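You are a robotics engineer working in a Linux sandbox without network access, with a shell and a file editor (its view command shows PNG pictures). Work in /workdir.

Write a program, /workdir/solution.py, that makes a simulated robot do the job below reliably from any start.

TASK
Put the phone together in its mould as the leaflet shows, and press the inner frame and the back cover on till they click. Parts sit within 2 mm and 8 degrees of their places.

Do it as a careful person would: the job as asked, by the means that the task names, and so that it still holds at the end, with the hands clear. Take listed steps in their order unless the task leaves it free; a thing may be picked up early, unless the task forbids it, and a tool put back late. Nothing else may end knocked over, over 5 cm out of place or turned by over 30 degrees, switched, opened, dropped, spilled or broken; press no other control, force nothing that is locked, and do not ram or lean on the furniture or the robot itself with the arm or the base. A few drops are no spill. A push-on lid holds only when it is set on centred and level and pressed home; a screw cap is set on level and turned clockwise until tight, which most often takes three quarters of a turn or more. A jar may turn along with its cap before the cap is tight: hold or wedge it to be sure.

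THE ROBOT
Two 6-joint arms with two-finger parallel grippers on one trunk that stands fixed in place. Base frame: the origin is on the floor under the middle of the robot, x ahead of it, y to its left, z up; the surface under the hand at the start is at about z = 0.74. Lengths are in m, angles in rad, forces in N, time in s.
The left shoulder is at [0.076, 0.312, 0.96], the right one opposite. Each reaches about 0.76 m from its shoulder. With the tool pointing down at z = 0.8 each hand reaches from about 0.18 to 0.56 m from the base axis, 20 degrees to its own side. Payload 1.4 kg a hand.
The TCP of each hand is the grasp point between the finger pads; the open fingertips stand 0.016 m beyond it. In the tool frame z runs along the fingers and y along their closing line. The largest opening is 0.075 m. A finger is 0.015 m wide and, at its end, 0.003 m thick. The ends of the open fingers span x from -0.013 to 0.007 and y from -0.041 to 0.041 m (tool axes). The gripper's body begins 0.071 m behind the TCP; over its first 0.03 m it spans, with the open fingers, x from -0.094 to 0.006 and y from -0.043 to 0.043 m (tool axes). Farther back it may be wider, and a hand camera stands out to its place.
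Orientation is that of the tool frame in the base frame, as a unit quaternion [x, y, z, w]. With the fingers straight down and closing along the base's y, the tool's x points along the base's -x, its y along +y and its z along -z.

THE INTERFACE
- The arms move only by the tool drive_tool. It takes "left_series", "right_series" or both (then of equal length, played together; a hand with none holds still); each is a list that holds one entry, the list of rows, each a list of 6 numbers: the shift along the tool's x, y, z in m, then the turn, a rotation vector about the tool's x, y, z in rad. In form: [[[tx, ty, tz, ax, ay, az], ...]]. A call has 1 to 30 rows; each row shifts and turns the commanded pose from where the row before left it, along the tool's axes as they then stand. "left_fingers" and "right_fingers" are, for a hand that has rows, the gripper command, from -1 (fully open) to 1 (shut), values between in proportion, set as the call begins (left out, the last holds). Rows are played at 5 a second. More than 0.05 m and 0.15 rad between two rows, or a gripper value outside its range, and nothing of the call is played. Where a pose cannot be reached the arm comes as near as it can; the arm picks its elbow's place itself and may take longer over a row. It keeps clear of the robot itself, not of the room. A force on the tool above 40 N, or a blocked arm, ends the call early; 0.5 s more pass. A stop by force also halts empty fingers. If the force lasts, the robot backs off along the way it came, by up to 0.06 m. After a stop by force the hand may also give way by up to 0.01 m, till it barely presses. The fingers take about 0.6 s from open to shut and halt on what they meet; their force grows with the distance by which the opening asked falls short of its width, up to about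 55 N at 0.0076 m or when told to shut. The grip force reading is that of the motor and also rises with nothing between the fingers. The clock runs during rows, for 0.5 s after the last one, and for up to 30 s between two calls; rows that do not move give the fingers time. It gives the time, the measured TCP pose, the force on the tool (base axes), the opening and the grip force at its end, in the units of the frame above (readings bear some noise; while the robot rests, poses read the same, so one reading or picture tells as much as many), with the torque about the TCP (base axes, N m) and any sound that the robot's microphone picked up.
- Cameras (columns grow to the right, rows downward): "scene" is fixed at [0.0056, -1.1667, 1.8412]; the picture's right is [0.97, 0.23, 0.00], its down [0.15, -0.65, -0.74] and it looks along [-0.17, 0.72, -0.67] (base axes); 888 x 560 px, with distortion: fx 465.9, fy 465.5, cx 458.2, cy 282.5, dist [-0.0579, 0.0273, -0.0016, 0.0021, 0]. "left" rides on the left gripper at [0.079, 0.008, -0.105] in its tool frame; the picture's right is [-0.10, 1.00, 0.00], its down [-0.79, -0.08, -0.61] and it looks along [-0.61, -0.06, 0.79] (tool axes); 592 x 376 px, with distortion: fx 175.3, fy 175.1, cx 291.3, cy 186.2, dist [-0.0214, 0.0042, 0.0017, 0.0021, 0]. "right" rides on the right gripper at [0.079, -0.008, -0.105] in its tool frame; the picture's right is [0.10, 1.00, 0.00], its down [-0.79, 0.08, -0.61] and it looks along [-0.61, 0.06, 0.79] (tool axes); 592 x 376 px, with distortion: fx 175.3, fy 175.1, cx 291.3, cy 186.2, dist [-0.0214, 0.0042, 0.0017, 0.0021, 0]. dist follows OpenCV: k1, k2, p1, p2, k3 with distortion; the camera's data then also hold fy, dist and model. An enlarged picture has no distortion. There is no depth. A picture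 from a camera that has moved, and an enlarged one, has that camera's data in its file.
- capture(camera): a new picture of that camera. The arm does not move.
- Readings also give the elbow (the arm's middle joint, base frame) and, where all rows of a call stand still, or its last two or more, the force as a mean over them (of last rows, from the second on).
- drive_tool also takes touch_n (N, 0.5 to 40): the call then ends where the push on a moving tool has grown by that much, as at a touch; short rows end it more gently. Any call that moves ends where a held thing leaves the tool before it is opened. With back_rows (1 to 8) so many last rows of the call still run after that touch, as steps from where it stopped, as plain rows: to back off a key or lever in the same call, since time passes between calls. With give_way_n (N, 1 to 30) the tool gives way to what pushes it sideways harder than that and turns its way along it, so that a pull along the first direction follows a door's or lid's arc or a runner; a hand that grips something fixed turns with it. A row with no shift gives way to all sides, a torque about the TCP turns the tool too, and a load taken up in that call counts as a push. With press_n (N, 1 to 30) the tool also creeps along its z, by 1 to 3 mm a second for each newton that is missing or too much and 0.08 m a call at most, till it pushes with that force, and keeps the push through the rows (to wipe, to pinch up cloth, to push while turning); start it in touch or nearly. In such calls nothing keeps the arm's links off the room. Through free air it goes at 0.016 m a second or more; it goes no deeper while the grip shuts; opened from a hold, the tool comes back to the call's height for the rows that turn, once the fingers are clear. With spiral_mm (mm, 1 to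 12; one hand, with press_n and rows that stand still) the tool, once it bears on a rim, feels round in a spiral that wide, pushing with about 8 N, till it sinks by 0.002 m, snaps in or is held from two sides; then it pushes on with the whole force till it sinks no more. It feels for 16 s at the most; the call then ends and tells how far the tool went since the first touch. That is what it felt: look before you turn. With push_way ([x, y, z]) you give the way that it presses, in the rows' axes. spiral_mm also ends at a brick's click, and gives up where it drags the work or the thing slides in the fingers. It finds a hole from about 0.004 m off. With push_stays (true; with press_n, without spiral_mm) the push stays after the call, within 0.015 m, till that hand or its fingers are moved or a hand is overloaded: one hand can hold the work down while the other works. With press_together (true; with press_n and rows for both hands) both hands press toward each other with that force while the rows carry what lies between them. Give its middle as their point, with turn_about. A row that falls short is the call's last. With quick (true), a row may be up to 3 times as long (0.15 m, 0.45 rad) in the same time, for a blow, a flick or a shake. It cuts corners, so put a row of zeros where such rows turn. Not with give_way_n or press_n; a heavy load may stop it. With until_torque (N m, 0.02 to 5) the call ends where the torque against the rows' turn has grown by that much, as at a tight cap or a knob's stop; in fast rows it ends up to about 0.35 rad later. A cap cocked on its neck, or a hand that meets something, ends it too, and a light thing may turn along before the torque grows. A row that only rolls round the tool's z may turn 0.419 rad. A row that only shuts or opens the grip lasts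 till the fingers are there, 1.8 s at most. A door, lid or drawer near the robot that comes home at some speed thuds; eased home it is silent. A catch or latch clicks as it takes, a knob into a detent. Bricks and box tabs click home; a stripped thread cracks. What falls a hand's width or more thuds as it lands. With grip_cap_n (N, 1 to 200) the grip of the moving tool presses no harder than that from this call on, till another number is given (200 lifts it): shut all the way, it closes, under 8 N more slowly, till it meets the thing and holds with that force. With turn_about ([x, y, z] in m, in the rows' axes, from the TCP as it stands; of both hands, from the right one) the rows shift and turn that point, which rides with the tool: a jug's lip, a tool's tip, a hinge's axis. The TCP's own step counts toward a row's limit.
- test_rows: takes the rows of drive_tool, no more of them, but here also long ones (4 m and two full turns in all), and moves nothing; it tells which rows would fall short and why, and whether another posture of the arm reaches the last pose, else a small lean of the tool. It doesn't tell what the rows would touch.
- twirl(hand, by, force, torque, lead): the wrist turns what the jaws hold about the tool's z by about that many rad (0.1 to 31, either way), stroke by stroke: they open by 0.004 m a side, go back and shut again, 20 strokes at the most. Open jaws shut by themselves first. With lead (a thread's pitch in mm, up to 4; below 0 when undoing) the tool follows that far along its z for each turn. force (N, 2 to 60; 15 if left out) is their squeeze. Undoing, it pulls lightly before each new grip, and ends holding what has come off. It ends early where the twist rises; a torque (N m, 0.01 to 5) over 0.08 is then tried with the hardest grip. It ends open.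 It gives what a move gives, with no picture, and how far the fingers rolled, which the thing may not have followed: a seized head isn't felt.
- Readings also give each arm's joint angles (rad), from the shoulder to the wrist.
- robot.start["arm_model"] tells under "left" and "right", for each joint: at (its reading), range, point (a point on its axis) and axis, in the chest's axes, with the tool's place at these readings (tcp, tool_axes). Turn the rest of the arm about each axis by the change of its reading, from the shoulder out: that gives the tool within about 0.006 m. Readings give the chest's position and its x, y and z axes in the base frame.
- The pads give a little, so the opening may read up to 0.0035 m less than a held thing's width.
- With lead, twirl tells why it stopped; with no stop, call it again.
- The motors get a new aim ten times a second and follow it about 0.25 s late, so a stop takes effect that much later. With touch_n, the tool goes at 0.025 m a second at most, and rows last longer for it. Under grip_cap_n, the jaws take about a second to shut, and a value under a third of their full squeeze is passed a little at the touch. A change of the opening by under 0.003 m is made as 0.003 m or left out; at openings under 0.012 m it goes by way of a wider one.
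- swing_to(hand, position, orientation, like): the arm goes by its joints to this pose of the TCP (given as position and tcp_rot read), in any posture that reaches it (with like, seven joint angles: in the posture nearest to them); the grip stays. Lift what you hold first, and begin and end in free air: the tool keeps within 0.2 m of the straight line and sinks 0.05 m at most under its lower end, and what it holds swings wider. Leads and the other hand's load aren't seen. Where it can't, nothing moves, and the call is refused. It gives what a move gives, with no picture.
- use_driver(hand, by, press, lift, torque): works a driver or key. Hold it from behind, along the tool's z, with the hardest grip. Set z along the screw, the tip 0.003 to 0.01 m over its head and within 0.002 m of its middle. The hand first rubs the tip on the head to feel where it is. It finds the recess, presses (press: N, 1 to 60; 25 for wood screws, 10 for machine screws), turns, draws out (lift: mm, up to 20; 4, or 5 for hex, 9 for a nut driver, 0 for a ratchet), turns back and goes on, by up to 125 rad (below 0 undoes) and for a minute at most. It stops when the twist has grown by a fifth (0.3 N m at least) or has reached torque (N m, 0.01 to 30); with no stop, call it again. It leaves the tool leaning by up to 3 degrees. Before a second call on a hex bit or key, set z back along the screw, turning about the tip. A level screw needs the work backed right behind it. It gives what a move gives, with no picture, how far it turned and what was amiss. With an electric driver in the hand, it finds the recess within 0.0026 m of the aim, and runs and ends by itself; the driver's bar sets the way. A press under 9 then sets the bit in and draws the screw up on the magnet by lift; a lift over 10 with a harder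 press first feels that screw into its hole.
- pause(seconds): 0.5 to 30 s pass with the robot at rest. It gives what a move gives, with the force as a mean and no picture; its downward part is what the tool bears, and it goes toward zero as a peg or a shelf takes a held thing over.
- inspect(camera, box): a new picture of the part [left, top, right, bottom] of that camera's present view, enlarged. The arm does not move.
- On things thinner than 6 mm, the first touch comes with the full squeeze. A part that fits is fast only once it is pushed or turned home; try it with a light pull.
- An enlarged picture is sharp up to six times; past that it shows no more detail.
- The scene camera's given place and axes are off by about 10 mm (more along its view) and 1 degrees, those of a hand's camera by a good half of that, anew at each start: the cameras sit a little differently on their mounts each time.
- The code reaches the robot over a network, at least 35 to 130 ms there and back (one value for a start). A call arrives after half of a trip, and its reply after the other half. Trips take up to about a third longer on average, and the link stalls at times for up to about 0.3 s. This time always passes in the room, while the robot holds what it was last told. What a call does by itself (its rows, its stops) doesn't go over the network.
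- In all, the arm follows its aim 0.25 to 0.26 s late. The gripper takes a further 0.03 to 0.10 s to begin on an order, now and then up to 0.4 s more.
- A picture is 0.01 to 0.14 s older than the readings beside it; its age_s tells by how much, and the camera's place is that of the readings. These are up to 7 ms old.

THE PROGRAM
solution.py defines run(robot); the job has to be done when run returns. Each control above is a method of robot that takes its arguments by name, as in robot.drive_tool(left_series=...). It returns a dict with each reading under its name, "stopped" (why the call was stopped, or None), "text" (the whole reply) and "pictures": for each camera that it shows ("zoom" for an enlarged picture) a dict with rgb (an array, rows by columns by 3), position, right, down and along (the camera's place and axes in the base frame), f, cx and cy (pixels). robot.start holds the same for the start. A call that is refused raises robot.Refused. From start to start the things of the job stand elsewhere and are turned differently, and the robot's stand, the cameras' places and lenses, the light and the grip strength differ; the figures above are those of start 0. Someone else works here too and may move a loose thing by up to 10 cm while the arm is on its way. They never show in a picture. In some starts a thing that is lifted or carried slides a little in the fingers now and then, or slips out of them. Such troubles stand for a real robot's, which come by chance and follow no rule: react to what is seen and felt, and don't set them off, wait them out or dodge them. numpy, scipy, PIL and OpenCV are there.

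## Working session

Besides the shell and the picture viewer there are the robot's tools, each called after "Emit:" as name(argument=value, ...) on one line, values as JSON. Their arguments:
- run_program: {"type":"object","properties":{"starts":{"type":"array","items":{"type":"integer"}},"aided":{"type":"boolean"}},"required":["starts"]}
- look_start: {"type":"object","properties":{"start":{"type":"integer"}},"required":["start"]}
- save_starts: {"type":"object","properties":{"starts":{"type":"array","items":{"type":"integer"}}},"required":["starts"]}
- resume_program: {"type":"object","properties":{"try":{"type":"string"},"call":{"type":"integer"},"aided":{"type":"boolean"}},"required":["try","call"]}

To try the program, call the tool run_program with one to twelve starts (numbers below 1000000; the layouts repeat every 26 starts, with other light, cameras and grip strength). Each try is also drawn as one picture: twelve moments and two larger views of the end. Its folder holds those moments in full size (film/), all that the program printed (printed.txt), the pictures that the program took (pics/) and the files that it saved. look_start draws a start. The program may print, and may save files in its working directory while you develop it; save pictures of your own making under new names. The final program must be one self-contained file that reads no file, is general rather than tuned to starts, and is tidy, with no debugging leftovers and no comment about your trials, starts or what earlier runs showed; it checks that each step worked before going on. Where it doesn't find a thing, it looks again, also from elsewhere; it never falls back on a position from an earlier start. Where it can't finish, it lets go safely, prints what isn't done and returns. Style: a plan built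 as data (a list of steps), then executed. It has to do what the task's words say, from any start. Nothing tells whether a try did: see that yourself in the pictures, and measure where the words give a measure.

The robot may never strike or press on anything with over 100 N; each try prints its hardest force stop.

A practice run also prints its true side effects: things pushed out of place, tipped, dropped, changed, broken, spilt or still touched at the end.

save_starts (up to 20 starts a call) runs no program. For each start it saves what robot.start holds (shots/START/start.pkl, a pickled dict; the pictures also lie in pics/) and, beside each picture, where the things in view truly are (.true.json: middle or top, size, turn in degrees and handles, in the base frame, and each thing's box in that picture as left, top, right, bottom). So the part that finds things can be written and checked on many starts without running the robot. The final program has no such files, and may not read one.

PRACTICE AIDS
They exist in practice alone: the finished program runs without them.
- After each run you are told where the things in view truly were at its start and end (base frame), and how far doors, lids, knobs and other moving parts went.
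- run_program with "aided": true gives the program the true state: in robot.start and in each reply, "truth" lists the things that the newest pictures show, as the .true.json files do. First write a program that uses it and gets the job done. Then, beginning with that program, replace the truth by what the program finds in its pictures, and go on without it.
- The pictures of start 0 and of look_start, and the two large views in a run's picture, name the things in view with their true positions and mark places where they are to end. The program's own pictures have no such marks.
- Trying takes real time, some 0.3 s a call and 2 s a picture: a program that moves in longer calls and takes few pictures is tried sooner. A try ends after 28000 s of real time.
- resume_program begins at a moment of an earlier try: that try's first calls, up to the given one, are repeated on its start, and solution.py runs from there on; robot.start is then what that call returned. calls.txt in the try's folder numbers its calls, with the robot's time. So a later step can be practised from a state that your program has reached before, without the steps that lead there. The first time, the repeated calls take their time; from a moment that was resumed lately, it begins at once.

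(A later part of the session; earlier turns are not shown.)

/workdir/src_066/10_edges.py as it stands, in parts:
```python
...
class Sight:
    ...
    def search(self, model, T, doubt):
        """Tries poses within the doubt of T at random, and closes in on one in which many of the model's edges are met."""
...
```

```bash
cd /workdir && sed -n 346,356p runs/080_start357/calls.txt; sed -n '/STATE selfie/,/did not shut/p' runs/065_start226/log.txt | cut -c1-200; grep -A4 "did not shut on the selfie" runs/065_start226/log.txt | cut -c1-200; ls runs/080_start357/pics | sed -n 1,5p; ls runs/080_start357/pics | wc -l
cat > solution.py <<'E'
import numpy as np, cv2
def run(robot):
    def say(tag, r):
        print(tag, r["time_s"], r["left_position"], r["left_grip_width"], r["left_gripper_force"], r["left_force"], r["left_joint angles"], r.get("heard"), r.get("stopped"))
    say("start", robot.start)
    ims = []
    def pic():
        r = robot.inspect(camera="left", box=[262, 150, 361, 213])
        ims.append(cv2.resize(r["pictures"]["zoom"]["rgb"], (444, 282)))
        print(r.get("time_s"), r.get("left_position"), r.get("left_grip_width"))
    r = robot.capture(camera="left")
    cv2.imwrite("full.png", r["pictures"]["left"]["rgb"][..., ::-1])
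    pic()
    r = robot.drive_tool(left_series=[[[0] * 6]], left_fingers=1, grip_cap_n=6)
    say("grip", r)
    print(r["text"])
    pic()
    cv2.imwrite("seq.png", np.concatenate(ims, 1)[..., ::-1])
E
```

```text
346 568.9 s drive_tool
347 571.6 s drive_tool
348 574.4 s drive_tool
349 577.2 s drive_tool
350 577.3 s inspect
351 577.3 s inspect
352 578.5 s drive_tool
353 579.7 s drive_tool
354 582.1 s drive_tool
355 584.8 s drive_tool
356 589.7 s drive_tool
STATE selfie camera 282
PICK selfie camera left spot [0.00 0.00 -0.05 0.00 0.00 0.00] roll/pitch [  0. -21.] elbows (0.96 1.32) cost 11.56 cpu 2.14 c 282
  L54l t445 c287 tip [208.7 -60.2  21.8] d [-0.5 -0.1 -1.3] all 0.64/175 mat 0.88/116 -rul 1.00/23 sel 0.86/65 [205.11 -59.96 -3.20 0.00 0.00 1.92] 
  AIM left c 288
  L55l t450 c292 tip [207.1 -61.9   0.3] d [ 0.6 -0.9 -0.2] all 0.93/137 mat 1.00/118 rul 1.00/24 sel 0.82/62 [205.05 -59.94 -3.20 0.00 0.00 2.06] 
  L56l t473 c302 tip [208.  -59.5  -0.9] d [-0.2  0.2  0.1] all 0.99/144 mat 1.00/116 rul 1.00/24 sel 0.87/66 [204.99 -59.94 -3.20 0.00 0.00 2.11] 
  HOPS 9 first [-1.4 -1.2 -2.8] rms [0.7 0.5 1.7] bias [-0.  -0.1 -0.3  0.1 -0.   0.1]
  CLOSED at [-0.36 -0.55 -0.27 -0.10 -0.00 -0.13] opening 0.00 of 8 kick [2.5 3.2 4.9]
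TROUBLE the fingers did not shut on the selfie camera c 304
STATE selfie camera 305
acquire right [-3.33 2.44 -8.95 0.18 0.18 0.77] [515.41 139.35 753.55 -0.00 -0.00 -91.26] c 313
  L57r t498 c319 tip [220.8 -93.4 152.1] d [-2.3 -3.8  1.6] all 0.91/634 mat 1.00/367 mou 0.94/188 +-rul 0.98/87 
cand selfie camera ((0.91 207.63 -59.50 -0.42 11.59) (0.37 208.32 -65.42 -3.16 11.49))
  L58r t503 c322 tip [200.2 -46.6  31.1] d [ 0.9  0.3 -0.4] all 0.91/407 mat 0.88/269 mou 0.96/140 rul 0.89/79 sel 1.00/76 [207.17 -59.09 -1.71 -0.66 -1.68 11.32] 
  L59r t506 c325 tip [143.6 -82.   27. ] d [ 1.2 -0.3 -0.7] all 0.96/391 mat 0.97/262 mou 0.95/129 rul 0.98/87 sel 0.97/74 [206.74 -58.55 -2.99 0.43 -0.64 11.51] 
PICK selfie camera left spot [-0.80 0.00 -0.05 0.00 0.00 0.00] roll/pitch [  0. -18.] elbows (0.87 1.28) cost 12.42 cpu 2.70 c 325
  L60l t523 c331 tip [207.  -58.7  13.6] d [ 0.  -0.6 -0.4] all 0.94/137 mat 1.00/115 rul 1.00/21 sel 0.82/62 [206.77 -58.53 -3.20 0.00 0.00 11.44] 
  AIM left c 332
  L61l t528 c336 tip [207.8 -58.4   2.4] d [ 0.9 -0.2  0.7] all 0.94/133 mat 1.00/113 rul 1.00/21 sel 0.84/64 [206.82 -58.52 -3.20 0.00 0.00 11.46] 
  L62l t556 c348 tip [208.  -57.1   0. ] d [-1.   0.6 -0.3] all 0.94/133 mat 1.00/112 rul 1.00/21 sel 0.78/59 [206.81 -58.55 -3.20 0.00 0.00 11.42] 
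  L63l t568 c354 tip [209.  -57.8  -0.9] d [ 0.1 -0.2 -0.1] all 0.94/133 mat 1.00/112 rul 1.00/21 sel 0.75/57 [206.82 -58.56 -3.20 0.00 0.00 11.39] 
  HOPS 15 first [-1.5 -0.  -1.2] rms [1.1 1.3 2.8] bias [-0.1 -0.  -0.2  0.  -0.2 -0. ]
  CLOSED at [0.53 0.21 -0.01 0.18 -0.02 -0.01] opening 6.60 of 8 kick [ 0.1 -0.1  0. ]
  L64l t570 c358 tip [209.1 -57.8  -0.9] d [0.  0.2 0.2] mat 1.00/114 mat 1.00/114 rul 1.00/21 sel 0.96/50 [206.90 -58.17 -3.10 0.37 -4.11 11.35] 
     held 0.92/49 6.60 [0.12 0.00 -0.24 0.00 -0.44 0.00] to seat [139.32 -34.64 -5.10 0.37 -4.11 11.34]
  IN HAND [0.54 -0.08 0.09 0.23 4.06 0.00]
  L65l t575 c362 tip [ 72.3 -24.3  25.1] d [0.8 0.6 1. ] mou 0.95/456 
     held 0.77/41 6.60 [0.19 -0.01 -0.47 -0.00 -0.18 -0.00] to seat [2.58 -0.58 20.93 -0.22 -4.12 0.07]
  AIM left c 363
  L66l t581 c367 tip [ 68.9 -24.4   9. ] d [-0.6  0.3  0.1] mou 0.94/442 
     held 0.91/50 6.60 [0.28 -0.01 -0.59 -0.00 -0.38 -0.00] to seat [-0.84 -0.71 4.79 -0.44 -4.15 0.05]
  L67l t609 c379 tip [ 70.3 -23.5   7.5] d [ 0.6 -0.   0.2] mou 0.96/447 
     held 0.91/50 6.60 [0.27 -0.01 -0.58 -0.00 -0.36 -0.00] to seat [0.54 0.16 3.36 -0.24 -4.01 -0.04]
  HOPS 11 first [-0.4 -1.  -1.8] rms [0.7 0.6 1. ] bias [-0.  -0.  -0.  -0.1 -0.1 -0. ]
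  RELEASE selfie camera [0.40 0.16 3.36 -0.01 0.05 -0.04] spare 2 c 379
     kick [-0.2  0.2 -0.2]
  L68l t615 c384 tip [ 70.1 -24.   18.4] d [ 0.9 -0.8 -0.2] mou 0.96/449 sel 0.91/69 [68.26 -23.50 2.38 1.07 -8.76 0.45] 
  L69l t618 c387 tip [126.1   8.   14.7] d [-2.7 -0.7 -0.9] mou 0.89/227 sel 0.80/61 [68.52 -23.34 2.18 1.64 -9.25 0.97] 
  OFFSET selfie camera [0.95 0.14 0.18 1.64 -9.25 0.97] sd z 0.23 c 387
STATE motor 387
PICK motor left spot [0.00 0.00 0.45 0.00 0.00 90.00] roll/pitch [-0. -9.] elbows (1.47 1.45) cost 7.64 cpu 1.11 c 387
  L70l t628 c392 tip [-133.8  -10.3   23.4] d [5.2 2.1 2.3] all 0.93/416 mat 1.00/97 mou 0.92/255 +mot 0.98/63 [-140.24 -15.10 -3.20 0.00 0.00 0.02] 
  AIM left c 393
  L71l t634 c397 tip [-141.2  -14.8    1.4] d [ 0.1 -0.1 -0.2] all 0.93/389 mat 1.00/89 mou 0.93/236 +mot 0.98/63 [-140.29 -15.19 -3.20 0.00 0.00 0.02] 
  L72l t643 c402 tip [-141.4  -14.7   -1.4] d [-0.6 -0.2  0.1] all 0.94/385 mat 1.00/86 mou 0.91/224 +mot 0.97/62 [-140.31 -15.19 -3.20 0.00 0.00 0.02] 
  HOPS 4 first [-1.  -0.9 -0.7] rms [0.5 1.  0.6] bias [ 0.  -0.1 -0.1 -0.1 -0.1  0. ]
  CLOSED at [-0.81 0.60 0.20 0.12 0.04 0.23] opening 8.60 of 10 kick [-0.1  0.1  0.1]
  L73l t646 c406 tip [-141.4  -14.6   -1.3] d [-0.4  0.   0.1] all 0.92/357 mat 1.00/92 mou 0.91/226 +mot 1.00/41 [-141.42 -15.17 -3.03 0.14 0.35 0.02] 
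     held 1.00/50 8.60 [-0.12 0.01 0.20 -0.00 -0.00 0.00] to seat [-82.57 9.44 -5.03 0.14 0.35 0.01]
  IN HAND [-0.71 -0.02 0.20 -0.22 0.16 0.28]
  L74l t651 c410 tip [-59.  -22.9  25.6] d [-1.4  0.7 -1.1] mou 0.90/676 
     held 1.00/50 8.60 [-0.16 0.01 0.23 -0.00 -0.01 0.00] to seat [-0.13 1.17 21.84 0.24 0.15 0.06]
  AIM left c 411
  L75l t657 c415 tip [-58.7 -24.5  11. ] d [ 0.8 -0.2  0.2] mou 0.88/619 
     held 1.00/50 8.60 [-0.17 0.01 0.23 -0.00 -0.14 0.00] to seat [0.09 -0.47 7.30 0.25 0.43 -0.04]
  L76l t660 c418 tip [-58.  -24.5   5.5] d [ 0.7 -0.5 -0.1] mou 0.90/585 
     held 1.00/50 8.60 [-0.13 0.01 0.17 -0.00 -0.15 0.00] to seat [0.81 -0.48 1.71 0.07 0.11 -0.16]
  L77l t663 c421 tip [-58.5 -23.7   5.5] d [ 0.4 -0.1  0.1] mou 0.90/594 
     held 1.00/50 8.60 [-0.15 0.01 0.19 -0.00 -0.20 0.00] to seat [0.36 0.33 1.72 0.11 0.30 0.10]
  HOPS 3 first [-0.7 -0.3  0.6] rms [0.1 0.3 0.8] bias [ 0.   0.  -0.1  0.1 -0.1 -0. ]
  RELEASE motor [0.37 0.32 1.72 -0.04 0.08 0.10] spare 8 c 421
     kick [ 1.3 -0.4  0.1]
  L78l t668 c426 tip [-58.7 -25.3  18.1] d [-1.8  0.6 -0.4] mou 0.88/612 mot 0.98/63 [-58.99 -24.70 1.89 0.38 -0.25 0.00] 
  L79l t671 c429 tip [ 2.   9.8 22.5] d [-0.3  0.9  0.6] mou 0.92/732 mot 0.97/62 [-58.98 -24.62 1.78 0.36 -0.24 0.00] 
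  OFFSET motor [-0.12 -0.01 -0.22 0.36 -0.24 0.01] sd z 0.20 c 429
STATE loudspeaker 429
PICK loudspeaker left spot [12.00 0.00 0.45 0.00 0.00 0.00] roll/pitch [ 0. -6.] elbows (1.86 1.55) cost 9.19 cpu 0.53 c 429
  L80l t678 c433 tip [-185.   -74.5   19.9] d [ 1.8 -0.3 -0.1] all 0.76/226 mat 0.97/150 mou 0.71/75 rul 0.79/15 lou 0.81/94 [-199.94 -74.92 -3.20 0.00 0.00 5.89] 
  AIM left c 434
  L81l t684 c438 tip [-187.3  -75.8    1.3] d [-0.3 -0.3 -0.1] all 0.89/224 mat 1.00/136 mou 0.73/53 rul 1.00/16 lou 0.78/90 [-199.94 -74.89 -3.20 0.00 0.00 5.88] 
  L82l t687 c441 tip [-186.9  -72.5   -1.2] d [0.4 1.3 0.8] all 0.81/203 mat 1.00/136 mou 0.74/57 rul 1.00/17 lou 0.78/90 [-199.99 -75.03 -3.20 0.00 0.00 5.90] 
  L83l t691 c444 tip [-187.5  -75.5   -2.9] d [-0.3 -1.  -0.7] all 0.80/196 mat 0.98/127 mou 0.72/51 rul 1.00/16 lou 0.75/87 [-199.97 -74.90 -3.20 0.00 0.00 5.92] 
  L84l t697 c448 tip [-187.8  -72.9   -2.3] d [ 0.4  0.1 -0. ] all 0.89/224 mat 1.00/134 mou 0.75/56 rul 1.00/16 lou 0.86/100 [-199.93 -74.86 -3.20 0.00 0.00 5.93] 
  HOPS 5 first [ 0.1 -1.9 -0.5] rms [0.6 0.5 0.6] bias [-0.1 -0.1  0.  -0.2 -0.2 -0. ]
  CLOSED at [-0.59 0.69 -0.26 0.02 0.08 0.01] opening 17.90 of 19 kick [ 0.7  0.1 -0.1]
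  L85l t701 c452 tip [-187.5  -72.9   -2.3] d [-0.4 -0.1  0.1] all 0.91/192 mat 1.00/143 mou 0.72/49 rul 1.00/21 lou 0.97/104 [-199.87 -74.09 -3.66 -0.39 -0.22 5.23] 
     held 1.00/60 17.90 [0.09 0.01 -0.27 0.01 -0.52 0.01] to seat [-140.88 -32.60 -5.66 -0.39 -0.22 5.28]
  IN HAND [-0.45 0.04 0.17 0.43 0.25 0.73]
  L86l t707 c456 tip [-49.8 -40.2  26.3] d [-3.1  0.7 -0.6] mou 0.92/419 
     held 1.00/60 17.90 [0.06 0.00 -0.27 0.01 -0.47 -0.00] to seat [-3.22 1.30 22.96 0.02 0.04 0.35]
  AIM left c 457
  L87l t712 c461 tip [-46.1 -43.    9.6] d [-0.7 -0.5 -0.1] mou 0.68/307 
     held 1.00/60 17.90 [0.11 0.00 -0.32 0.01 -0.37 0.00] to seat [0.50 -1.37 6.29 -0.23 0.20 -0.16]
  L88l t727 c468 tip [-45.3 -41.6   6.9] d [ 1.7 -0.2 -0.1] mou 0.88/365 
     held 1.00/60 17.90 [0.11 0.00 -0.32 0.00 -0.37 -0.00] to seat [1.34 0.03 3.51 0.04 -0.18 -0.14]
  L89l t738 c474 tip [-46.6 -41.7   7.3] d [ 0.   0.2 -0. ] mou 0.86/378 
     held 1.00/60 17.90 [0.14 -0.00 -0.36 0.00 -0.33 -0.01] to seat [-0.04 -0.14 3.92 0.11 -0.03 0.09]
  HOPS 10 first [ 1.2 -0.9 -1.5] rms [0.9 0.7 0.7] bias [ 0.  -0.1 -0.2  0.1 -0.1 -0.2]
  RELEASE loudspeaker [-0.04 -0.14 3.92 0.11 -0.03 0.09] spare 5 c 474
     kick [0.6 0.5 0. ]
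  L90l t743 c479 tip [-46.9 -42.3  19.1] d [-0.1  0.2  0.2] mou 0.88/527 lou 1.00/60 [-58.70 -41.61 1.72 0.01 0.26 0.13] 
  L91l t746 c482 tip [ -12.6 -102.6   19.5] d [-1.6 -0.3 -1. ] mou 0.94/540 lou 1.00/60 [-58.77 -41.65 1.82 -0.68 0.47 0.06] 
  OFFSET loudspeaker [0.24 -0.02 -0.18 -0.68 0.47 0.09] sd z 0.20 c 482
STATE battery 482
PICK battery left spot [0.00 0.00 0.45 0.00 0.00 90.00] roll/pitch [ -0. -24.] elbows (0.93 1.71) cost 11.48 cpu 8.11 c 482
  L92l t758 c485 tip [ 5.3 91.1 26.7] d [ 4.9 -0.5  3.4] all 0.90/282 mat 1.00/95 mou 0.96/133 bat 0.75/163 [-0.16 88.19 -3.20 0.00 0.00 3.13] 
  AIM left c 486
  L93l t764 c490 tip [-1.9 90.9  3.5] d [-1.6  0.9  0.5] all 0.92/129 !mat 0.75/9 !mat 0.75/9 mou 0.95/123 bat 0.89/193 [-0.11 88.21 -3.20 0.00 0.00 3.10] 
  L94l t782 c498 tip [ 0.2 91.9 -1. ] d [ 0.1 -0.2 -0.6] !all 0.58/106 !all 0.58/106 all 0.92/127 mou 0.93/119 bat 0.97/209 [-0.10 88.22 -3.20 0.00 0.00 3.08] 
  L95l t794 c504 tip [ 0.5 92.9  1.2] d [ 1.  -0.3  0.5] !all 0.56/115 !all 0.56/115 all 0.94/130 !mat 0.83/10 !mat 0.83/10 mou 0.94/120 bat 0.95/205 [-0.10 88.23 -3.20 0.00 0.00 3.07] 
  L96l t800 c508 tip [-0.5 91.5 -0.6] d [-0.6 -0.  -0.5] all 0.92/127 mou 0.94/120 bat 1.00/216 [-0.09 88.24 -3.20 0.00 0.00 3.06] 
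  L97l t809 c513 tip [ 0.6 92.2  0.5] d [ 0.8 -0.2  0.1] all 0.92/127 !mat 0.83/10 !mat 0.83/10 mou 0.94/120 bat 1.00/215 [-0.09 88.25 -3.20 0.00 0.00 3.05] 
  HOPS 16 first [ 0.1 -1.4 -1.1] rms [0.7 0.8 1.8] bias [-0.1  0.  -0.2  0.1 -0.3 -0. ]
  CLOSED at [0.66 -0.89 0.36 -0.02 -0.23 -0.00] opening 69.00 of 70 kick [-0.  -0.5 -0.6]
  L98l t812 c517 tip [ 0.3 92.   0.5] d [-0.2  0.3  0.5] all 0.78/130 !mat 0.32/12 !mat 0.34/13 mou 0.93/119 bat 1.00/200 [0.74 88.26 -3.22 -0.01 -0.05 3.03] 
     held 1.00/99 69.00 [-0.02 0.01 -0.03 -0.00 0.06 0.04] to seat [8.78 108.53 -5.22 -0.01 -0.05 3.05]
  IN HAND [0.52 0.24 0.38 0.08 -0.19 0.03]
  L99l t818 c521 tip [ -9.1 -17.4  22.4] d [-0.6 -0.3 -1.7] mou 0.78/345 
     held 1.00/99 69.00 [-0.05 0.01 0.03 0.00 0.10 0.04] to seat [-0.83 -0.92 16.78 -0.57 0.20 0.12]
  AIM left c 522
  L100l t824 c526 tip [ -9.2 -18.7  10.5] d [-0.1  0.3  0.4] mou 0.82/309 
     held 1.00/99 69.00 [-0.05 0.01 0.03 0.00 0.10 0.04] to seat [-0.95 -2.26 4.82 -0.50 0.30 0.03]
  L101l t841 c534 tip [ -7.9 -17.4   7.6] d [ 0.4 -0.4 -0.7] mou 0.68/254 
     held 1.00/99 69.00 [-0.05 0.01 0.03 0.00 0.10 0.04] to seat [0.39 -0.84 1.90 -0.13 0.17 -0.01]
  L102l t853 c540 tip [ -9.  -16.8   8.1] d [-1.   0.   0.2] mou 0.70/252 
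     held 1.00/99 69.00 [-0.04 0.01 0.03 0.00 0.11 0.04] to seat [-0.71 -0.32 2.43 0.01 0.21 -0.09]
  L103l t875 c550 tip [ -7.6 -16.7   8.9] d [1.1 0.2 0.2] mou 0.70/280 
     held 1.00/99 69.00 [-0.04 0.01 0.03 0.00 0.10 0.04] to seat [0.73 -0.17 3.20 0.11 0.16 -0.01]
  L104l t882 c554 tip [ -7.9 -16.4   8.4] d [ 0.1  0.1 -0. ] mou 0.64/256 
     held 1.00/99 69.00 [-0.05 0.01 0.03 0.00 0.10 0.04] to seat [0.47 0.18 2.73 -0.04 -0.18 0.17]
  HOPS 21 first [-0.9 -2.6 -2.2] rms [0.4 0.7 0.5] bias [-0.1 -0.2 -0.  -0.3 -0.5 -0.5]
  RELEASE battery [0.47 0.18 2.73 -0.04 -0.18 0.17] spare 8 c 554
     kick [ 1.1 -0.3 -0.1]
  L105l t885 c558 tip [ -7.6 -16.1  19.9] d [-1.2  0.2 -0.1] mou 0.71/310 bat 0.99/98 [-8.11 -20.08 2.10 -0.31 -0.08 -0.34] 
  L106l t888 c561 tip [-65.5  20.3  24.5] d [ 1.1 -0.   0.5] mou 0.71/313 bat 0.99/98 [-8.13 -20.24 2.20 -0.39 -0.01 -0.31] 
  OFFSET battery [-0.08 0.12 0.20 -0.39 -0.01 -0.34] sd z 0.21 c 561
STATE check 561
  L107l t892 c564 tip [ 57.9 -13.4  45.7] d [-1.3 -0.4 -1.3] mou 0.74/344 
     check logic board 0.99/115 [-0.20 -0.17 -0.00 -0.02 0.08 -0.32]
     check large camera 0.96/81 [-0.05 0.11 0.00 0.04 -0.03 0.05]
     check small camera 0.85/68 [-0.18 0.22 0.00 0.02 -0.02 0.08]
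     check earpiece 1.00/50 [0.08 0.22 0.00 0.01 -0.01 -0.05]
     check selfie camera 1.00/76 [0.10 -0.06 0.00 0.02 -0.02 0.03]
STATE check 564
  L108l t895 c567 tip [-42.3 -16.1  39.9] d [1.4 1.  0.2] mou 0.70/314 
     check charging board 0.87/47 [-0.41 -0.09 0.00 0.03 -0.01 0.01]
     check motor 0.62/40 [-0.19 -0.31 -0.00 -0.03 0.00 -0.00]
     check loudspeaker 1.00/60 [0.16 -0.24 -0.00 -0.05 0.01 0.11]
     check battery 1.00/81 [0.01 0.07 -0.00 -0.03 0.00 -0.10]
STATE nudge 567
  L109l t897 c570 tip [-53.8 -29.7  32.2] d [ 0.4 -0.9  0.4] mou 0.65/268 lou 1.00/60 [-59.00 -42.11 1.59 -1.11 0.90 0.35] 
  L110l t901 c573 tip [ -2.5 -10.4  11.3] d [-4.6 -9.2 -6.8] !mou 0.51/212 !mou 0.51/211 mou 0.50/208 lou 1.00/60 [-58.98 -42.08 1.82 -1.66 0.45 0.08] 
  OFFSET loudspeaker [0.06 -0.23 -0.18 -1.66 0.45 0.06] sd z 0.28 c 573
  AIM left c 574
  L111l t911 c578 tip [-60.5 -29.4  27.9] d [ 4.7 13.6  9.1] mou 0.92/264 
  AIM left c 579
  L112l t916 c582 tip [-66.7 -43.7  11.9] d [-0.3 -0.5  0.2] mou 0.92/260 
  L113l t919 c584 tip [-65.7 -41.4   9.6] d [-0.2  0.6  0.2] mou 0.90/257 
  HOPS 2 first [-0.5 -1.2 -1.1] rms [0.4 0.1 0.5] bias [-0.1  0.  -0.2  0.  -0.2 -0.1]
  PUSH clicks 0 calls 3 tip [-54.4 -19.1  17.8]
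  L114l t936 c594 tip [-56.3 -27.3  30.5] d [-1.2 -0.2 -0.8] mou 0.82/346 lou 1.00/60 [-58.42 -41.31 2.10 -1.21 1.21 0.14] 
  L115l t939 c597 tip [ 13.8 -23.8  30.5] d [-0.9  0.9 -1. ] mou 0.85/396 lou 1.00/60 [-58.34 -41.31 2.04 -1.25 0.21 0.02] 
  OFFSET loudspeaker [0.64 0.45 0.04 -1.25 0.22 -0.02] sd z 0.24 c 597
STATE inner frame 597
PICK inner frame left spot [0.00 0.00 0.80 0.00 0.00 180.00] roll/pitch [-4. -0.] elbows (0.83 1.58) cost 13.55 cpu 6.13 c 597
  L116l t952 c600 tip [-144.4   79.7   17.3] d [2.9 1.  3.1] !all 0.31/161 all 0.65/182 mat 0.93/141 mou 0.85/93 rul 1.00/24 inn 0.90/266 [-147.85 84.65 -3.20 0.00 0.00 0.06] 
  AIM left c 601
  L117l t958 c605 tip [-147.5   84.7   -1.9] d [0.7 0.3 0.3] all 0.91/311 mat 1.00/118 mou 0.80/72 rul 1.00/16 inn 0.88/260 [-147.78 84.67 -3.20 0.00 0.00 0.06] 
  L118l t973 c612 tip [-148.3   85.9   -4.9] d [-1.2 -0.2 -0.1] all 0.66/214 mat 1.00/102 mou 0.77/68 rul 1.00/15 !inn 0.25/128 [-147.66 84.25 -3.40 -0.04 -0.02 -0.19] inn 0.86/256 [-147.76 83.29 -3.2
  L119l t988 c619 tip [-146.6   82.2   -6.6] d [ 1.5 -0.1 -0.1] all 0.66/205 mat 0.95/92 mou 0.76/71 rul 1.00/16 inn 0.90/266 [-147.66 83.07 -3.20 0.00 0.00 0.84] 
  L120l t1006 c627 tip [-148.6   82.9   -4.9] d [ 0.  -0.   0.1] all 0.88/281 mat 0.95/102 mou 0.77/70 rul 1.00/16 inn 0.90/267 [-147.63 82.98 -3.20 0.00 0.00 0.92] 
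  HOPS 17 first [-0.3 -0.2 -1.4] rms [0.8 1.3 2.4] bias [-0.1  0.1 -0.4  0.2 -0.3 -0.2]
  CLOSED at [0.94 0.02 -0.16 0.03 -0.28 0.03] opening 67.10 of 68 kick [ 0.4 -0.5 -2.1]
  L121l t1009 c631 tip [-148.5   82.5   -7.2] d [-0.4  0.1 -0.1] all 0.85/172 mat 0.90/109 mou 0.74/68 rul 1.00/16 inn 0.90/254 [-147.51 82.04 -3.25 0.03 -0.15 1.04] 
TROUBLE the fingers have a poor hold on the inner frame c 631
STATE inner frame 633
  L122l t1020 c641 tip [-150.9   17.4  147. ] d [-2.  -1.3 -1.2] all 0.77/487 !mat 0.62/213 mat 0.91/254 mou 0.93/291 
cand inner frame ((0.80 -148.10 80.67 -2.92 1.09) (0.38 -85.92 129.20 -21.10 -89.00) (0.35 -53.21 62.50 -6.58 -176.96))
  L123l t1020 c643 tip [-150.8   17.3  147.2] d [ 0.1 -0.1  0.1] all 0.92/544 mat 0.91/252 mou 0.93/292 inn 0.85/252 [-148.15 80.65 -2.80 0.18 0.09 1.11] 
  L124l t1028 c646 tip [-81.1  15.8 144.2] d [-0.  -0.1 -0.6] all 0.92/672 mat 0.90/261 mou 0.92/290 +inn 0.82/243 [-147.95 80.78 -2.96 0.22 0.15 1.13] 
PICK inner frame left spot [0.00 0.00 0.80 0.00 0.00 180.00] roll/pitch [-4. -0.] elbows (0.86 1.56) cost 12.33 cpu 5.04 c 646
  L125l t1037 c649 tip [-144.4   84.    23.3] d [3.3 1.4 1.9] all 0.66/260 mat 1.00/163 mou 0.96/109 rul 1.00/24 inn 0.94/277 [-147.34 81.47 -3.20 0.00 0.00 1.00] 
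  AIM left c 650
  L126l t1043 c654 tip [-148.1   82.    -0.1] d [-1.7  0.4  0.4] all 0.86/300 mat 0.81/107 mou 0.87/78 rul 1.00/18 inn 0.89/262 [-147.32 81.42 -3.20 0.00 0.00 1.01] 
  L127l t1053 c659 tip [-147.3   82.    -5. ] d [ 0.9 -0.4 -0.6] all 0.89/296 mat 1.00/112 mou 0.66/70 rul 1.00/17 inn 0.92/271 [-147.30 81.40 -3.20 0.00 0.00 1.00] 
  HOPS 4 first [1.  0.1 0.3] rms [0.6 1.5 1.4] bias [-0.1  0.  -0.2  0.  -0.2 -0.1]
  CLOSED at [-0.05 -0.56 -0.19 -0.12 -0.11 -0.00] opening 67.10 of 68 kick [ 1.  -0.9  0.3]
  L128l t1056 c663 tip [-147.1   81.7   -4.2] d [-0.9  0.7  0.4] all 0.81/171 mat 0.74/98 mou 0.76/73 rul 1.00/17 inn 0.85/239 [-147.35 81.43 -2.57 0.08 -0.36 0.95] 
     held 0.99/139 67.10 [0.03 -0.01 -0.31 -0.01 -0.17 0.03] to seat [-147.35 101.58 -6.07 0.08 -0.36 0.97]
  IN HAND [-0.23 -0.31 -0.10 0.05 -0.44 0.03]
  L129l t1062 c667 tip [ -2.2 -18.4  23.4] d [-2.5  0.1 -1.3] mou 0.98/178 
     held 1.00/140 67.10 [0.05 -0.00 -0.29 -0.00 -0.14 0.01] to seat [-2.37 1.52 21.54 -0.27 0.04 0.20]
  AIM left c 668
  L130l t1068 c672 tip [ -0.9 -20.2  10.8] d [ 0.4 -0.3 -0.2] mou 0.92/192 
     held 1.00/140 67.10 [0.04 -0.01 -0.28 -0.00 -0.12 0.02] to seat [-1.07 -0.26 8.94 -0.17 0.34 0.14]
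  L131l t1076 c677 tip [  0.6 -20.1   7. ] d [ 0.2 -0.2 -0.1] mou 0.96/208 
     held 1.00/140 67.10 [0.04 -0.01 -0.25 -0.01 -0.03 0.01] to seat [0.43 -0.18 5.21 -0.03 0.18 -0.05]
  HOPS 4 first [-1.5  0.  -0.6] rms [0.9 1.1 0.5] bias [-0.1 -0.1  0.  -0.2 -0.1 -0.1]
  RELEASE inner frame [0.43 -0.18 5.21 -0.03 0.18 -0.05] spare 8 c 677
     kick [-0.1  0.   0.1]
  L132l t1080 c681 tip [  0.3 -20.6  18.9] d [0.  0.1 0.1] mou 0.96/234 inn 1.00/140 [0.46 -20.38 5.31 -0.03 -0.14 -0.09] 
  L133l t1083 c684 tip [ 0.9 49.  22.8] d [0.9 0.4 0.3] mou 0.94/233 inn 1.00/110 [0.36 -20.33 4.96 0.09 0.09 -0.09] 
  OFFSET inner frame [0.43 -0.11 1.46 0.09 0.09 -0.06] sd z 0.19 c 684
STATE press inner frame 684
  L134l t1087 c687 tip [-10.  -19.9  19.9] d [-1.5 -0.2 -0.6] mou 0.96/220 
  AIM left c 688
  L135l t1092 c691 tip [ -5.8 -21.1  14.3] d [0.2 0.5 0.1] mou 0.95/222 
  L136l t1098 c694 tip [ -6.7 -20.6  10. ] d [0.1 0.  0.4] mou 0.96/215 
  HOPS 3 first [ 1.  -1.4 -0.6] rms [0.8 0.6 0.9] bias [-0.1 -0.1  0.  -0.1  0.  -0. ]
  HEARD snap c 697
  PUSH clicks 1 calls 3 tip [ -6.2 -20.4   8.6]
STATE back cover 699
PICK back cover right spot [53.50 17.50 1.70 0.00 0.00 90.00] roll/pitch [  0. -36.] elbows (0.93 0.86) cost 21.56 cpu 10.97 c 699
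  L137r t1133 c705 tip [195.5 104.5  22.2] d [-3.6  0.2  3.2] all 0.89/133 mat 0.90/103 mou 0.88/38 !bac 0.74/189 [148.08 85.13 -3.75 -0.14 0.04 -0.16] bac 0.78/200 [147.89 85.52 -3.20 0.00 0.00 -0.13
  AIM right c 706
  L138r t1139 c710 tip [201.5 106.4   5.2] d [ 0.1 -0.2 -0.4] all 0.81/103 mat 0.86/94 mou 0.94/17 bac 0.75/191 [147.85 85.60 -3.20 0.00 0.00 -0.06] 
  L139r t1148 c715 tip [200.6 108.6   2.5] d [-0.  -0.2 -0.1] all 0.83/100 mat 0.91/96 !mou 0.29/4 mou 1.00/14 !bac 0.75/189 [147.88 85.61 -3.47 -0.06 0.05 -0.08] bac 0.80/202 [147.65 85.62 -3.20 0.00
  HOPS 4 first [ 0. -1. -1.] rms [0.9 1.  0.4] bias [ 0.   0.  -0.1 -0.   0.   0. ]
  CLOSED at [0.70 0.57 -0.12 0.22 -0.23 -0.15] opening 35.10 of 36 kick [-2.   0.5 -0.2]
  L140r t1152 c719 tip [199.3 109.7   2.4] d [0.7 0.6 0.1] all 0.62/110 !mat 0.60/97 !mat 0.60/97 mou 1.00/13 bac 0.92/220 [146.01 85.98 -2.86 -0.34 0.93 0.81] 
     held 0.93/223 35.10 [0.14 -0.00 -0.26 0.03 0.07 0.00] to seat [146.36 106.95 -10.36 -0.34 0.93 0.87]
  IN HAND [0.78 0.07 0.42 -0.34 -0.88 -0.87]
  L141r t1159 c723 tip [55.7  0.8 16.6] d [ 0.9 -1.  -4. ] mou 0.80/164 
     held 0.85/205 35.10 [0.09 0.00 -0.20 0.01 0.27 0.04] to seat [2.38 -1.37 2.48 -0.43 -0.53 0.10]
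  AIM right c 724
  L142r t1165 c728 tip [54.3  0.3 19.3] d [-0.6 -0.2  0.9] mou 0.77/159 
     held 0.92/220 35.10 [0.10 -0.01 -0.24 0.01 0.24 0.02] to seat [1.00 -1.81 5.39 -0.25 -0.19 0.09]
  L143r t1168 c731 tip [53.2  1.8 15.1] d [ 0.4  0.3 -0.5] mou 0.85/212 
     held 0.88/210 35.10 [0.10 0.00 -0.19 -0.00 0.66 0.06] to seat [-0.21 -0.22 1.24 -0.29 -0.20 0.04]
  L144r t1172 c734 tip [52.4  1.6 14.8] d [-0.5 -0.7 -0.6] mou 0.81/201 
     held 0.89/213 35.10 [0.05 -0.00 -0.12 -0.00 1.12 0.05] to seat [-0.99 -0.43 0.99 0.15 0.08 0.10]
  L145r t1175 c737 tip [53.   2.1 18.1] d [-0.1  0.4  0.9] mou 0.66/137 
     held 0.73/174 34.70 [-0.82 -0.00 0.98 -0.09 0.70 0.25] to seat [-0.52 0.23 4.14 0.06 -0.11 -0.15]
     held 0.75/179 34.70 [-0.14 -0.00 0.26 -0.00 0.15 0.10] to seat [-0.57 1.79 4.20 -0.57 0.14 -0.28]
  SLID [-0.05 1.56 0.06 -0.62 0.25 -0.13]
  L146r t1187 c743 tip [53.  -0.2 17.7] d [0.2 0.1 0.3] mou 0.86/180 
     held 0.75/179 34.70 [-0.22 -0.00 0.23 -0.13 -0.10 0.29] to seat [-0.36 -0.74 3.68 -0.06 0.15 0.03]
  HOPS 8 first [ 1.5 -1.5 -1.9] rms [0.6 0.7 0.9] bias [ 0.  -0.2  0.2 -0.4  0.  -0.1]
  RELEASE back cover [-0.36 -0.74 3.68 -0.06 0.15 0.03] spare 8 c 743
     kick [ 0.4  0.5 -0.1]
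  L147r t1192 c748 tip [54.7 -0.5 16.3] d [-0.4 -0.1 -0.5] mou 0.73/186 bac 0.88/215 [-0.30 -20.28 8.90 -0.54 0.18 -0.50] 
  L148r t1198 c753 tip [114.3  35.7  21.6] d [-0.7  0.7  1.4] mou 0.70/118 !bac 0.12/134 [-0.00 -20.59 9.57 -0.31 -0.01 -0.53] bac 0.78/163 [-1.17 -19.79 9.06 -0.51 0.10 -0.99] 
  OFFSET back cover [-1.15 1.35 1.56 -0.51 0.10 -1.06] sd z 0.16 c 753
  COAX back cover
  L149l t1212 c758 tip [  2.1 -22.4  15.5] d [-1.9 -1.2 -1. ] mou 0.95/229 
  AIM left c 759
  L150l t1217 c762 tip [  5.5 -19.9  17.4] d [ 0.2 -0.1  0.2] mou 0.95/230 
  L151l t1223 c765 tip [  6.1 -19.6  13.3] d [ 0.9 -0.2  0.1] mou 0.96/227 
  HOPS 3 first [-0.5  0.   0.1] rms [0.5 0.6 0.9] bias [ 0.1 -0.1 -0.  -0.  -0.  -0.1]
  PUSH clicks 1 calls 4 tip [  8.7 -21.5  12.3]
  L152l t1235 c774 tip [  6.6 -22.   19.9] d [-2.2  0.6 -0.3] mou 0.95/217 bac 0.94/240 [0.33 -21.71 8.62 0.19 -0.35 -0.39] 
  L153l t1238 c777 tip [ 77.1 -21.7  21.8] d [-0.1  0.  -0.3] mou 0.97/161 bac 0.91/182 [0.23 -21.73 8.55 0.21 -0.28 -0.41] 
  OFFSET back cover [0.30 -0.59 1.05 0.21 -0.29 -0.51] sd z 0.13 c 777
STATE press back cover 777
  L154l t1247 c780 tip [ -3.6 -22.1  21.2] d [3.1 0.3 2. ] mou 0.95/233 
  AIM left c 781
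  L155l t1252 c784 tip [ -7.3 -22.   14.7] d [ 1.  -0.3 -0.2] mou 0.95/226 
  L156l t1261 c788 tip [ -7.5 -21.7  11.7] d [-0.1  0.  -0.1] mou 0.95/226 
  HOPS 4 first [-1.3 -0.6 -0.9] rms [1.  0.9 0.6] bias [-0.1 -0.2  0.1 -0.2 -0.1 -0.1]
  HEARD snap c 792
  PUSH clicks 2 calls 4 tip [ -7.2 -20.   10.2]
END calls 796 cpu 177.82
TROUBLE the fingers did not shut on the selfie camera c 304
STATE selfie camera 305
acquire right [-3.33 2.44 -8.95 0.18 0.18 0.77] [515.41 139.35 753.55 -0.00 -0.00 -91.26] c 313
  L57r t498 c319 tip [220.8 -93.4 152.1] d [-2.3 -3.8  1.6] all 0.91/634 mat 1.00/367 mou 0.94/188 +-rul 0.98/87 
cand selfie camera ((0.91 207.63 -59.50 -0.42 11.59) (0.37 208.32 -65.42 -3.16 11.49))
000_left.json
000_left.png
000_right.json
000_right.png
000_scene.json
760
```

Emit:
resume_program(try="080_start357", call=352, aided=true)

```text
start 357: the program ran to its end; ended at 580 s after 4 calls; force stops 0; side effects: none; picture: runs/081_start357/film.png
truly, at the start (base frame, m): green logic board middle [0.438, -0.015, 0.752], turned -87.0 degrees; yellow charging board middle [0.438, 0.275, 0.752], turned -94.0 degrees; large rear camera middle [0.498, -0.005, 0.753], turned -84.0 degrees; small rear camera middle [0.498, -0.065, 0.753], turned -92.0 degrees; earpiece middle [0.413, -0.07, 0.752], turned -94.0 degrees; loudspeaker middle [0.438, 0.335, 0.752], turned -84.0 degrees; slim battery middle [0.601, 0.135, 0.752], turned -87.0 degrees; dark blue inner frame middle [0.598, 0.283, 0.752], turned -90.0 degrees; orange back cover middle [0.598, -0.013, 0.752], turned -90.0 degrees
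truly, at the end (base frame, m): green logic board middle [0.482, 0.09, 0.757], turned -90.0 degrees; yellow charging board middle [0.51, 0.194, 0.758], turned -90.0 degrees; large rear camera middle [0.514, 0.072, 0.758], turned -90.0 degrees; tiny selfie camera middle [0.464, -0.071, 0.745], turned -79.0 degrees; loudspeaker middle [0.438, 0.335, 0.752], turned -84.0 degrees; slim battery middle [0.601, 0.135, 0.752], turned -87.0 degrees; dark blue inner frame middle [0.598, 0.283, 0.752], turned -90.0 degrees; orange back cover middle [0.598, -0.013, 0.752], turned -90.0 degrees; stripped phone chassis middle [0.493, 0.135, 0.755], turned -90.0 degrees; aluminium phone mould middle [0.493, 0.135, 0.753], turned -90.0 degrees; blue parts mat middle [0.513, 0.135, 0.745], turned -90.0 degrees; phone leaflet middle [0.792, 0.083, 0.873], turned -82.0 degrees
start 578.5 [0.4535, -0.0668, 0.7699] 0.012 0.0 [-1.5, 1.3, -0.1] [0.667, 1.012, 0.0, 1.201, 0.545, 1.121, -0.777] None None
None None None
grip 579.9 [0.4552, -0.0691, 0.774] 0.0003 0.0 [-0.2, 1.1, 1.2] [0.667, 1.009, 0.0, 1.194, 0.545, 1.114, -0.777] None None
time_s: 579.9
left_position: [0.4552, -0.0691, 0.774]
left_tcp_rot: [0.664, 0.688, -0.212, 0.203]
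left_force: [-0.2, 1.1, 1.2]
left_mean force: [-2.07, 1.95, 0.99]
left_moment: [-0.02, -0.02, -0.02]
left_grip_width: 0.0003
left_gripper_force: 0.0
left_joint angles: [0.667, 1.009, 0.0, 1.194, 0.545, 1.114, -0.777]
left_elbow: [0.2509, 0.1502, 1.1011]
right_position: [0.2498, -0.4403, 0.9684]
right_tcp_rot: [-0.001, 1.0, -0.002, -0.002]
right_force: [0.0, 0.4, -0.1]
right_mean force: [0.08, 0.01, 0.08]
right_moment: [-0.01, 0.03, 0.01]
right_grip_width: 0.0749
right_gripper_force: 0.0
right_joint angles: [-0.538, 0.003, 0.0, 1.868, 1.271, 1.574, -0.539]
right_elbow: [0.0781, -0.311, 1.224]
left joints allow a turn about the tool's z of: [1.222, -2.967]
chest position: [-0.0, -0.0, 0.9597]
chest axes: [[1.0, 0.0, 0.0], [0.0, 1.0, 0.0], [0.0, 0.0, 1.0]]
None None None
```

```bash
cd /workdir && python3 -c "
import cv2,numpy as np
a=cv2.imread('runs/081_start357/seq.png');b=cv2.imread('runs/081_start357/full.png')
print(a.shape,b.shape)
cv2.imwrite('pics/a.png',np.concatenate([a,cv2.resize(b,(888,564))],0))"
```

```text
(282, 888, 3) (376, 592, 3)
```

View /workdir/pics/a.png

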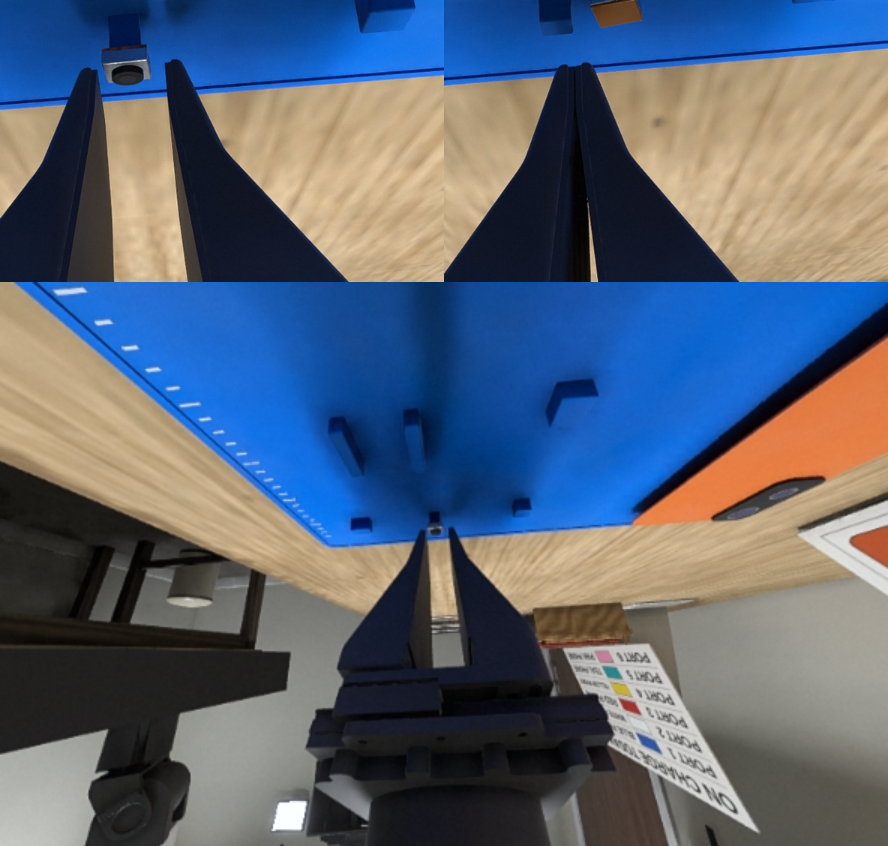

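```bash
cd /workdir && sed -n 164,172p runs/080_start352/calls.txt; cat > solution.py <<'E'
import numpy as np, cv2
def run(robot):
    r = robot.start
    print(r["time_s"], r.get("left_position"), r.get("left_grip_width"), r.get("left_gripper_force"))
    r = robot.inspect(camera="left", box=[217, 100, 365, 194])
    cv2.imwrite("seq.png", r["pictures"]["zoom"]["rgb"][..., ::-1])
    print([(t["name"], t["centre"], t["yaw"], t["tilt"]) for t in r["truth"] if "charging" in t["name"]])
E
```

```text
164 264.6 s drive_tool
165 264.7 s inspect
166 264.8 s inspect
167 266.4 s drive_tool
168 268.7 s drive_tool
169 269.9 s drive_tool
170 270.0 s inspect
171 270.1 s inspect
172 272.2 s drive_tool
```

Emit:
resume_program(try="080_start352", call=167, aided=true)

```text
start 352: the program ran to its end; ended at 266 s after 1 calls; force stops 0; side effects: ph port is still touched; picture: runs/082_start352/film.png
truly, at the start (base frame, m): green logic board middle [0.438, -0.165, 0.752], turned -87.0 degrees; yellow charging board middle [0.438, 0.125, 0.752], turned -94.0 degrees; large rear camera middle [0.498, -0.155, 0.753], turned -84.0 degrees; small rear camera middle [0.498, -0.215, 0.753], turned -92.0 degrees; tiny selfie camera middle [0.453, -0.22, 0.752], turned -87.0 degrees; earpiece middle [0.413, -0.22, 0.752], turned -94.0 degrees; loudspeaker middle [0.438, 0.185, 0.752], turned -84.0 degrees; slim battery middle [0.601, -0.015, 0.752], turned -87.0 degrees; dark blue inner frame middle [0.598, 0.133, 0.752], turned -90.0 degrees; orange back cover middle [0.598, -0.163, 0.752], turned -90.0 degrees
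truly, at the end (base frame, m): green logic board middle [0.481, -0.06, 0.757], turned -90.0 degrees; yellow charging board middle [0.509, 0.043, 0.76], turned 90.0 degrees; large rear camera middle [0.498, -0.155, 0.753], turned -84.0 degrees; small rear camera middle [0.498, -0.215, 0.753], turned -92.0 degrees; tiny selfie camera middle [0.453, -0.22, 0.752], turned -87.0 degrees; earpiece middle [0.413, -0.22, 0.752], turned -94.0 degrees; loudspeaker middle [0.438, 0.185, 0.752], turned -84.0 degrees; slim battery middle [0.601, -0.015, 0.752], turned -87.0 degrees; dark blue inner frame middle [0.598, 0.133, 0.752], turned -90.0 degrees; orange back cover middle [0.598, -0.163, 0.752], turned -90.0 degrees; stripped phone chassis middle [0.493, -0.015, 0.755], turned -90.0 degrees; aluminium phone mould middle [0.493, -0.015, 0.753], turned -90.0 degrees; blue parts mat middle [0.513, -0.015, 0.745], turned -90.0 degrees; phone leaflet middle [0.796, 0.016, 0.873], turned -92.0 degrees
266.4 [0.502, 0.0467, 0.776] 0.0261 0.0
[('yellow charging board', [0.509, 0.043, 0.76], 90.0, 172)]
```

Emit:
resume_program(try="080_start352", call=168, aided=true)

```text
start 352: the program ran to its end; ended at 269 s after 1 calls; force stops 0; side effects: none; picture: runs/083_start352/film.png
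truly, at the start (base frame, m): green logic board middle [0.438, -0.165, 0.752], turned -87.0 degrees; yellow charging board middle [0.438, 0.125, 0.752], turned -94.0 degrees; large rear camera middle [0.498, -0.155, 0.753], turned -84.0 degrees; small rear camera middle [0.498, -0.215, 0.753], turned -92.0 degrees; tiny selfie camera middle [0.453, -0.22, 0.752], turned -87.0 degrees; earpiece middle [0.413, -0.22, 0.752], turned -94.0 degrees; loudspeaker middle [0.438, 0.185, 0.752], turned -84.0 degrees; slim battery middle [0.601, -0.015, 0.752], turned -87.0 degrees; dark blue inner frame middle [0.598, 0.133, 0.752], turned -90.0 degrees; orange back cover middle [0.598, -0.163, 0.752], turned -90.0 degrees
truly, at the end (base frame, m): green logic board middle [0.481, -0.06, 0.757], turned -90.0 degrees; yellow charging board middle [0.509, 0.044, 0.757], turned 90.0 degrees; large rear camera middle [0.498, -0.155, 0.753], turned -84.0 degrees; small rear camera middle [0.498, -0.215, 0.753], turned -92.0 degrees; earpiece middle [0.413, -0.22, 0.752], turned -94.0 degrees; loudspeaker middle [0.438, 0.185, 0.752], turned -84.0 degrees; vibration motor middle [0.498, 0.125, 0.752], turned -92.0 degrees; slim battery middle [0.601, -0.015, 0.752], turned -87.0 degrees; dark blue inner frame middle [0.598, 0.133, 0.752], turned -90.0 degrees; orange back cover middle [0.598, -0.163, 0.752], turned -90.0 degrees; stripped phone chassis middle [0.493, -0.015, 0.755], turned -90.0 degrees; aluminium phone mould middle [0.493, -0.015, 0.753], turned -90.0 degrees; blue parts mat middle [0.513, -0.015, 0.745], turned -90.0 degrees; phone leaflet middle [0.796, 0.016, 0.873], turned -92.0 degrees
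268.7 [0.501, 0.047, 0.7851] 0.0261 0.1
[('yellow charging board', [0.509, 0.044, 0.757], 90.0, 170)]
```

```bash
cd /workdir && cat > exp/rel.txt <<'E'
import numpy as np, cv2
def run(robot):
    def say(tag, r):
        print(tag, r["time_s"], r["left_position"], r["left_grip_width"], r["left_gripper_force"], r["left_force"], r.get("heard"), r.get("stopped"))
    def truth():
        r = robot.inspect(camera="left", box=[217, 100, 365, 194])
        print([(t["centre"], t["yaw"], t["tilt"]) for t in r["truth"] if "charging" in t["name"]])
    def f(w, rows=[[0] * 6], **k):
        say(f"open {w} {k}", robot.drive_tool(left_series=[rows], left_fingers=1 - 2 * w / 75, **k))
    VARIANT
    truth()
E
sed 's/VARIANT/f(26)/' exp/rel.txt > solution.py; python3 - <<'E'
import re,glob
# durations of release calls
for r in sorted(glob.glob('/workdir/runs/080*'))[:6]:
    t={int(l.split()[0]):float(l.split()[1]) for l in open(r+'/calls.txt') if l[0].isdigit()}
    out=[]
    for l in open(r+'/log.txt'):
        m=re.search(r'RELEASE (\w+).* spare (\S+) c (\d+)',l)
        if m: c=int(m[3]); out.append(f"{m[1][:4]}{m[2]}:{t[c+1]-t[c]:.1f}")
    print(r[-8:],*out)
E
```

```text
start341 logi2:2.1 char8:1.3 larg2:1.7 smal2:1.1 earp2:1.6 self2:1.6 moto8:1.3 loud8:1.4 batt2:1.7 inne8:1.3 back8:1.4
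start342 logi2:1.1 char8:1.1 larg2:1.6 smal2:1.5 earp8:1.2 self2:1.5 moto8:1.2 loud2:1.6 batt2:1.6 inne8:1.4 back8:1.3
start344 logi2:1.7 char8:1.3 larg2:1.7 smal2:1.7 earp2:1.5 self2:1.6 moto2:1.1 loud8:1.3 batt8:1.3 inne8:1.3 back8:2.1
start347 logi2:1.6 char8:1.2 larg2:1.6 smal2:1.6 earp2:1.5 self2:1.5 moto8:1.2 loud2:1.1 batt8:1.2 inne8:1.2 back8:1.8
start352 logi4.00:1.0 char2:1.6
start353 logi2:1.6 char8:1.3 larg2:1.6 smal2:1.5 earp2:1.5 self2:1.5 moto2:1.6 loud8:1.2 batt8:1.3 inne8:0.9 back8:1.3
```

Emit:
resume_program(try="080_start352", call=166, aided=true)

```text
start 352: the program ran to its end; ended at 266 s after 2 calls; force stops 0; side effects: ph port is still touched; picture: runs/084_start352/film.png
truly, at the start (base frame, m): green logic board middle [0.438, -0.165, 0.752], turned -87.0 degrees; yellow charging board middle [0.438, 0.125, 0.752], turned -94.0 degrees; large rear camera middle [0.498, -0.155, 0.753], turned -84.0 degrees; small rear camera middle [0.498, -0.215, 0.753], turned -92.0 degrees; tiny selfie camera middle [0.453, -0.22, 0.752], turned -87.0 degrees; earpiece middle [0.413, -0.22, 0.752], turned -94.0 degrees; loudspeaker middle [0.438, 0.185, 0.752], turned -84.0 degrees; slim battery middle [0.601, -0.015, 0.752], turned -87.0 degrees; dark blue inner frame middle [0.598, 0.133, 0.752], turned -90.0 degrees; orange back cover middle [0.598, -0.163, 0.752], turned -90.0 degrees
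truly, at the end (base frame, m): green logic board middle [0.482, -0.06, 0.757], turned -90.0 degrees; yellow charging board middle [0.509, 0.043, 0.759], turned -90.0 degrees; large rear camera middle [0.498, -0.155, 0.753], turned -84.0 degrees; small rear camera middle [0.498, -0.215, 0.753], turned -92.0 degrees; tiny selfie camera middle [0.453, -0.22, 0.752], turned -87.0 degrees; earpiece middle [0.413, -0.22, 0.752], turned -94.0 degrees; loudspeaker middle [0.438, 0.185, 0.752], turned -84.0 degrees; slim battery middle [0.601, -0.015, 0.752], turned -87.0 degrees; dark blue inner frame middle [0.598, 0.133, 0.752], turned -90.0 degrees; orange back cover middle [0.598, -0.163, 0.752], turned -90.0 degrees; stripped phone chassis middle [0.493, -0.015, 0.755], turned -90.0 degrees; aluminium phone mould middle [0.493, -0.015, 0.753], turned -90.0 degrees; blue parts mat middle [0.513, -0.015, 0.745], turned -90.0 degrees; phone leaflet middle [0.796, 0.016, 0.873], turned -92.0 degrees
open 26 {} 266.1 [0.5019, 0.0471, 0.7759] 0.0261 0.1 [-0.6, 1.4, -0.2] None None
[([0.509, 0.043, 0.759], -90.0, 6)]
```

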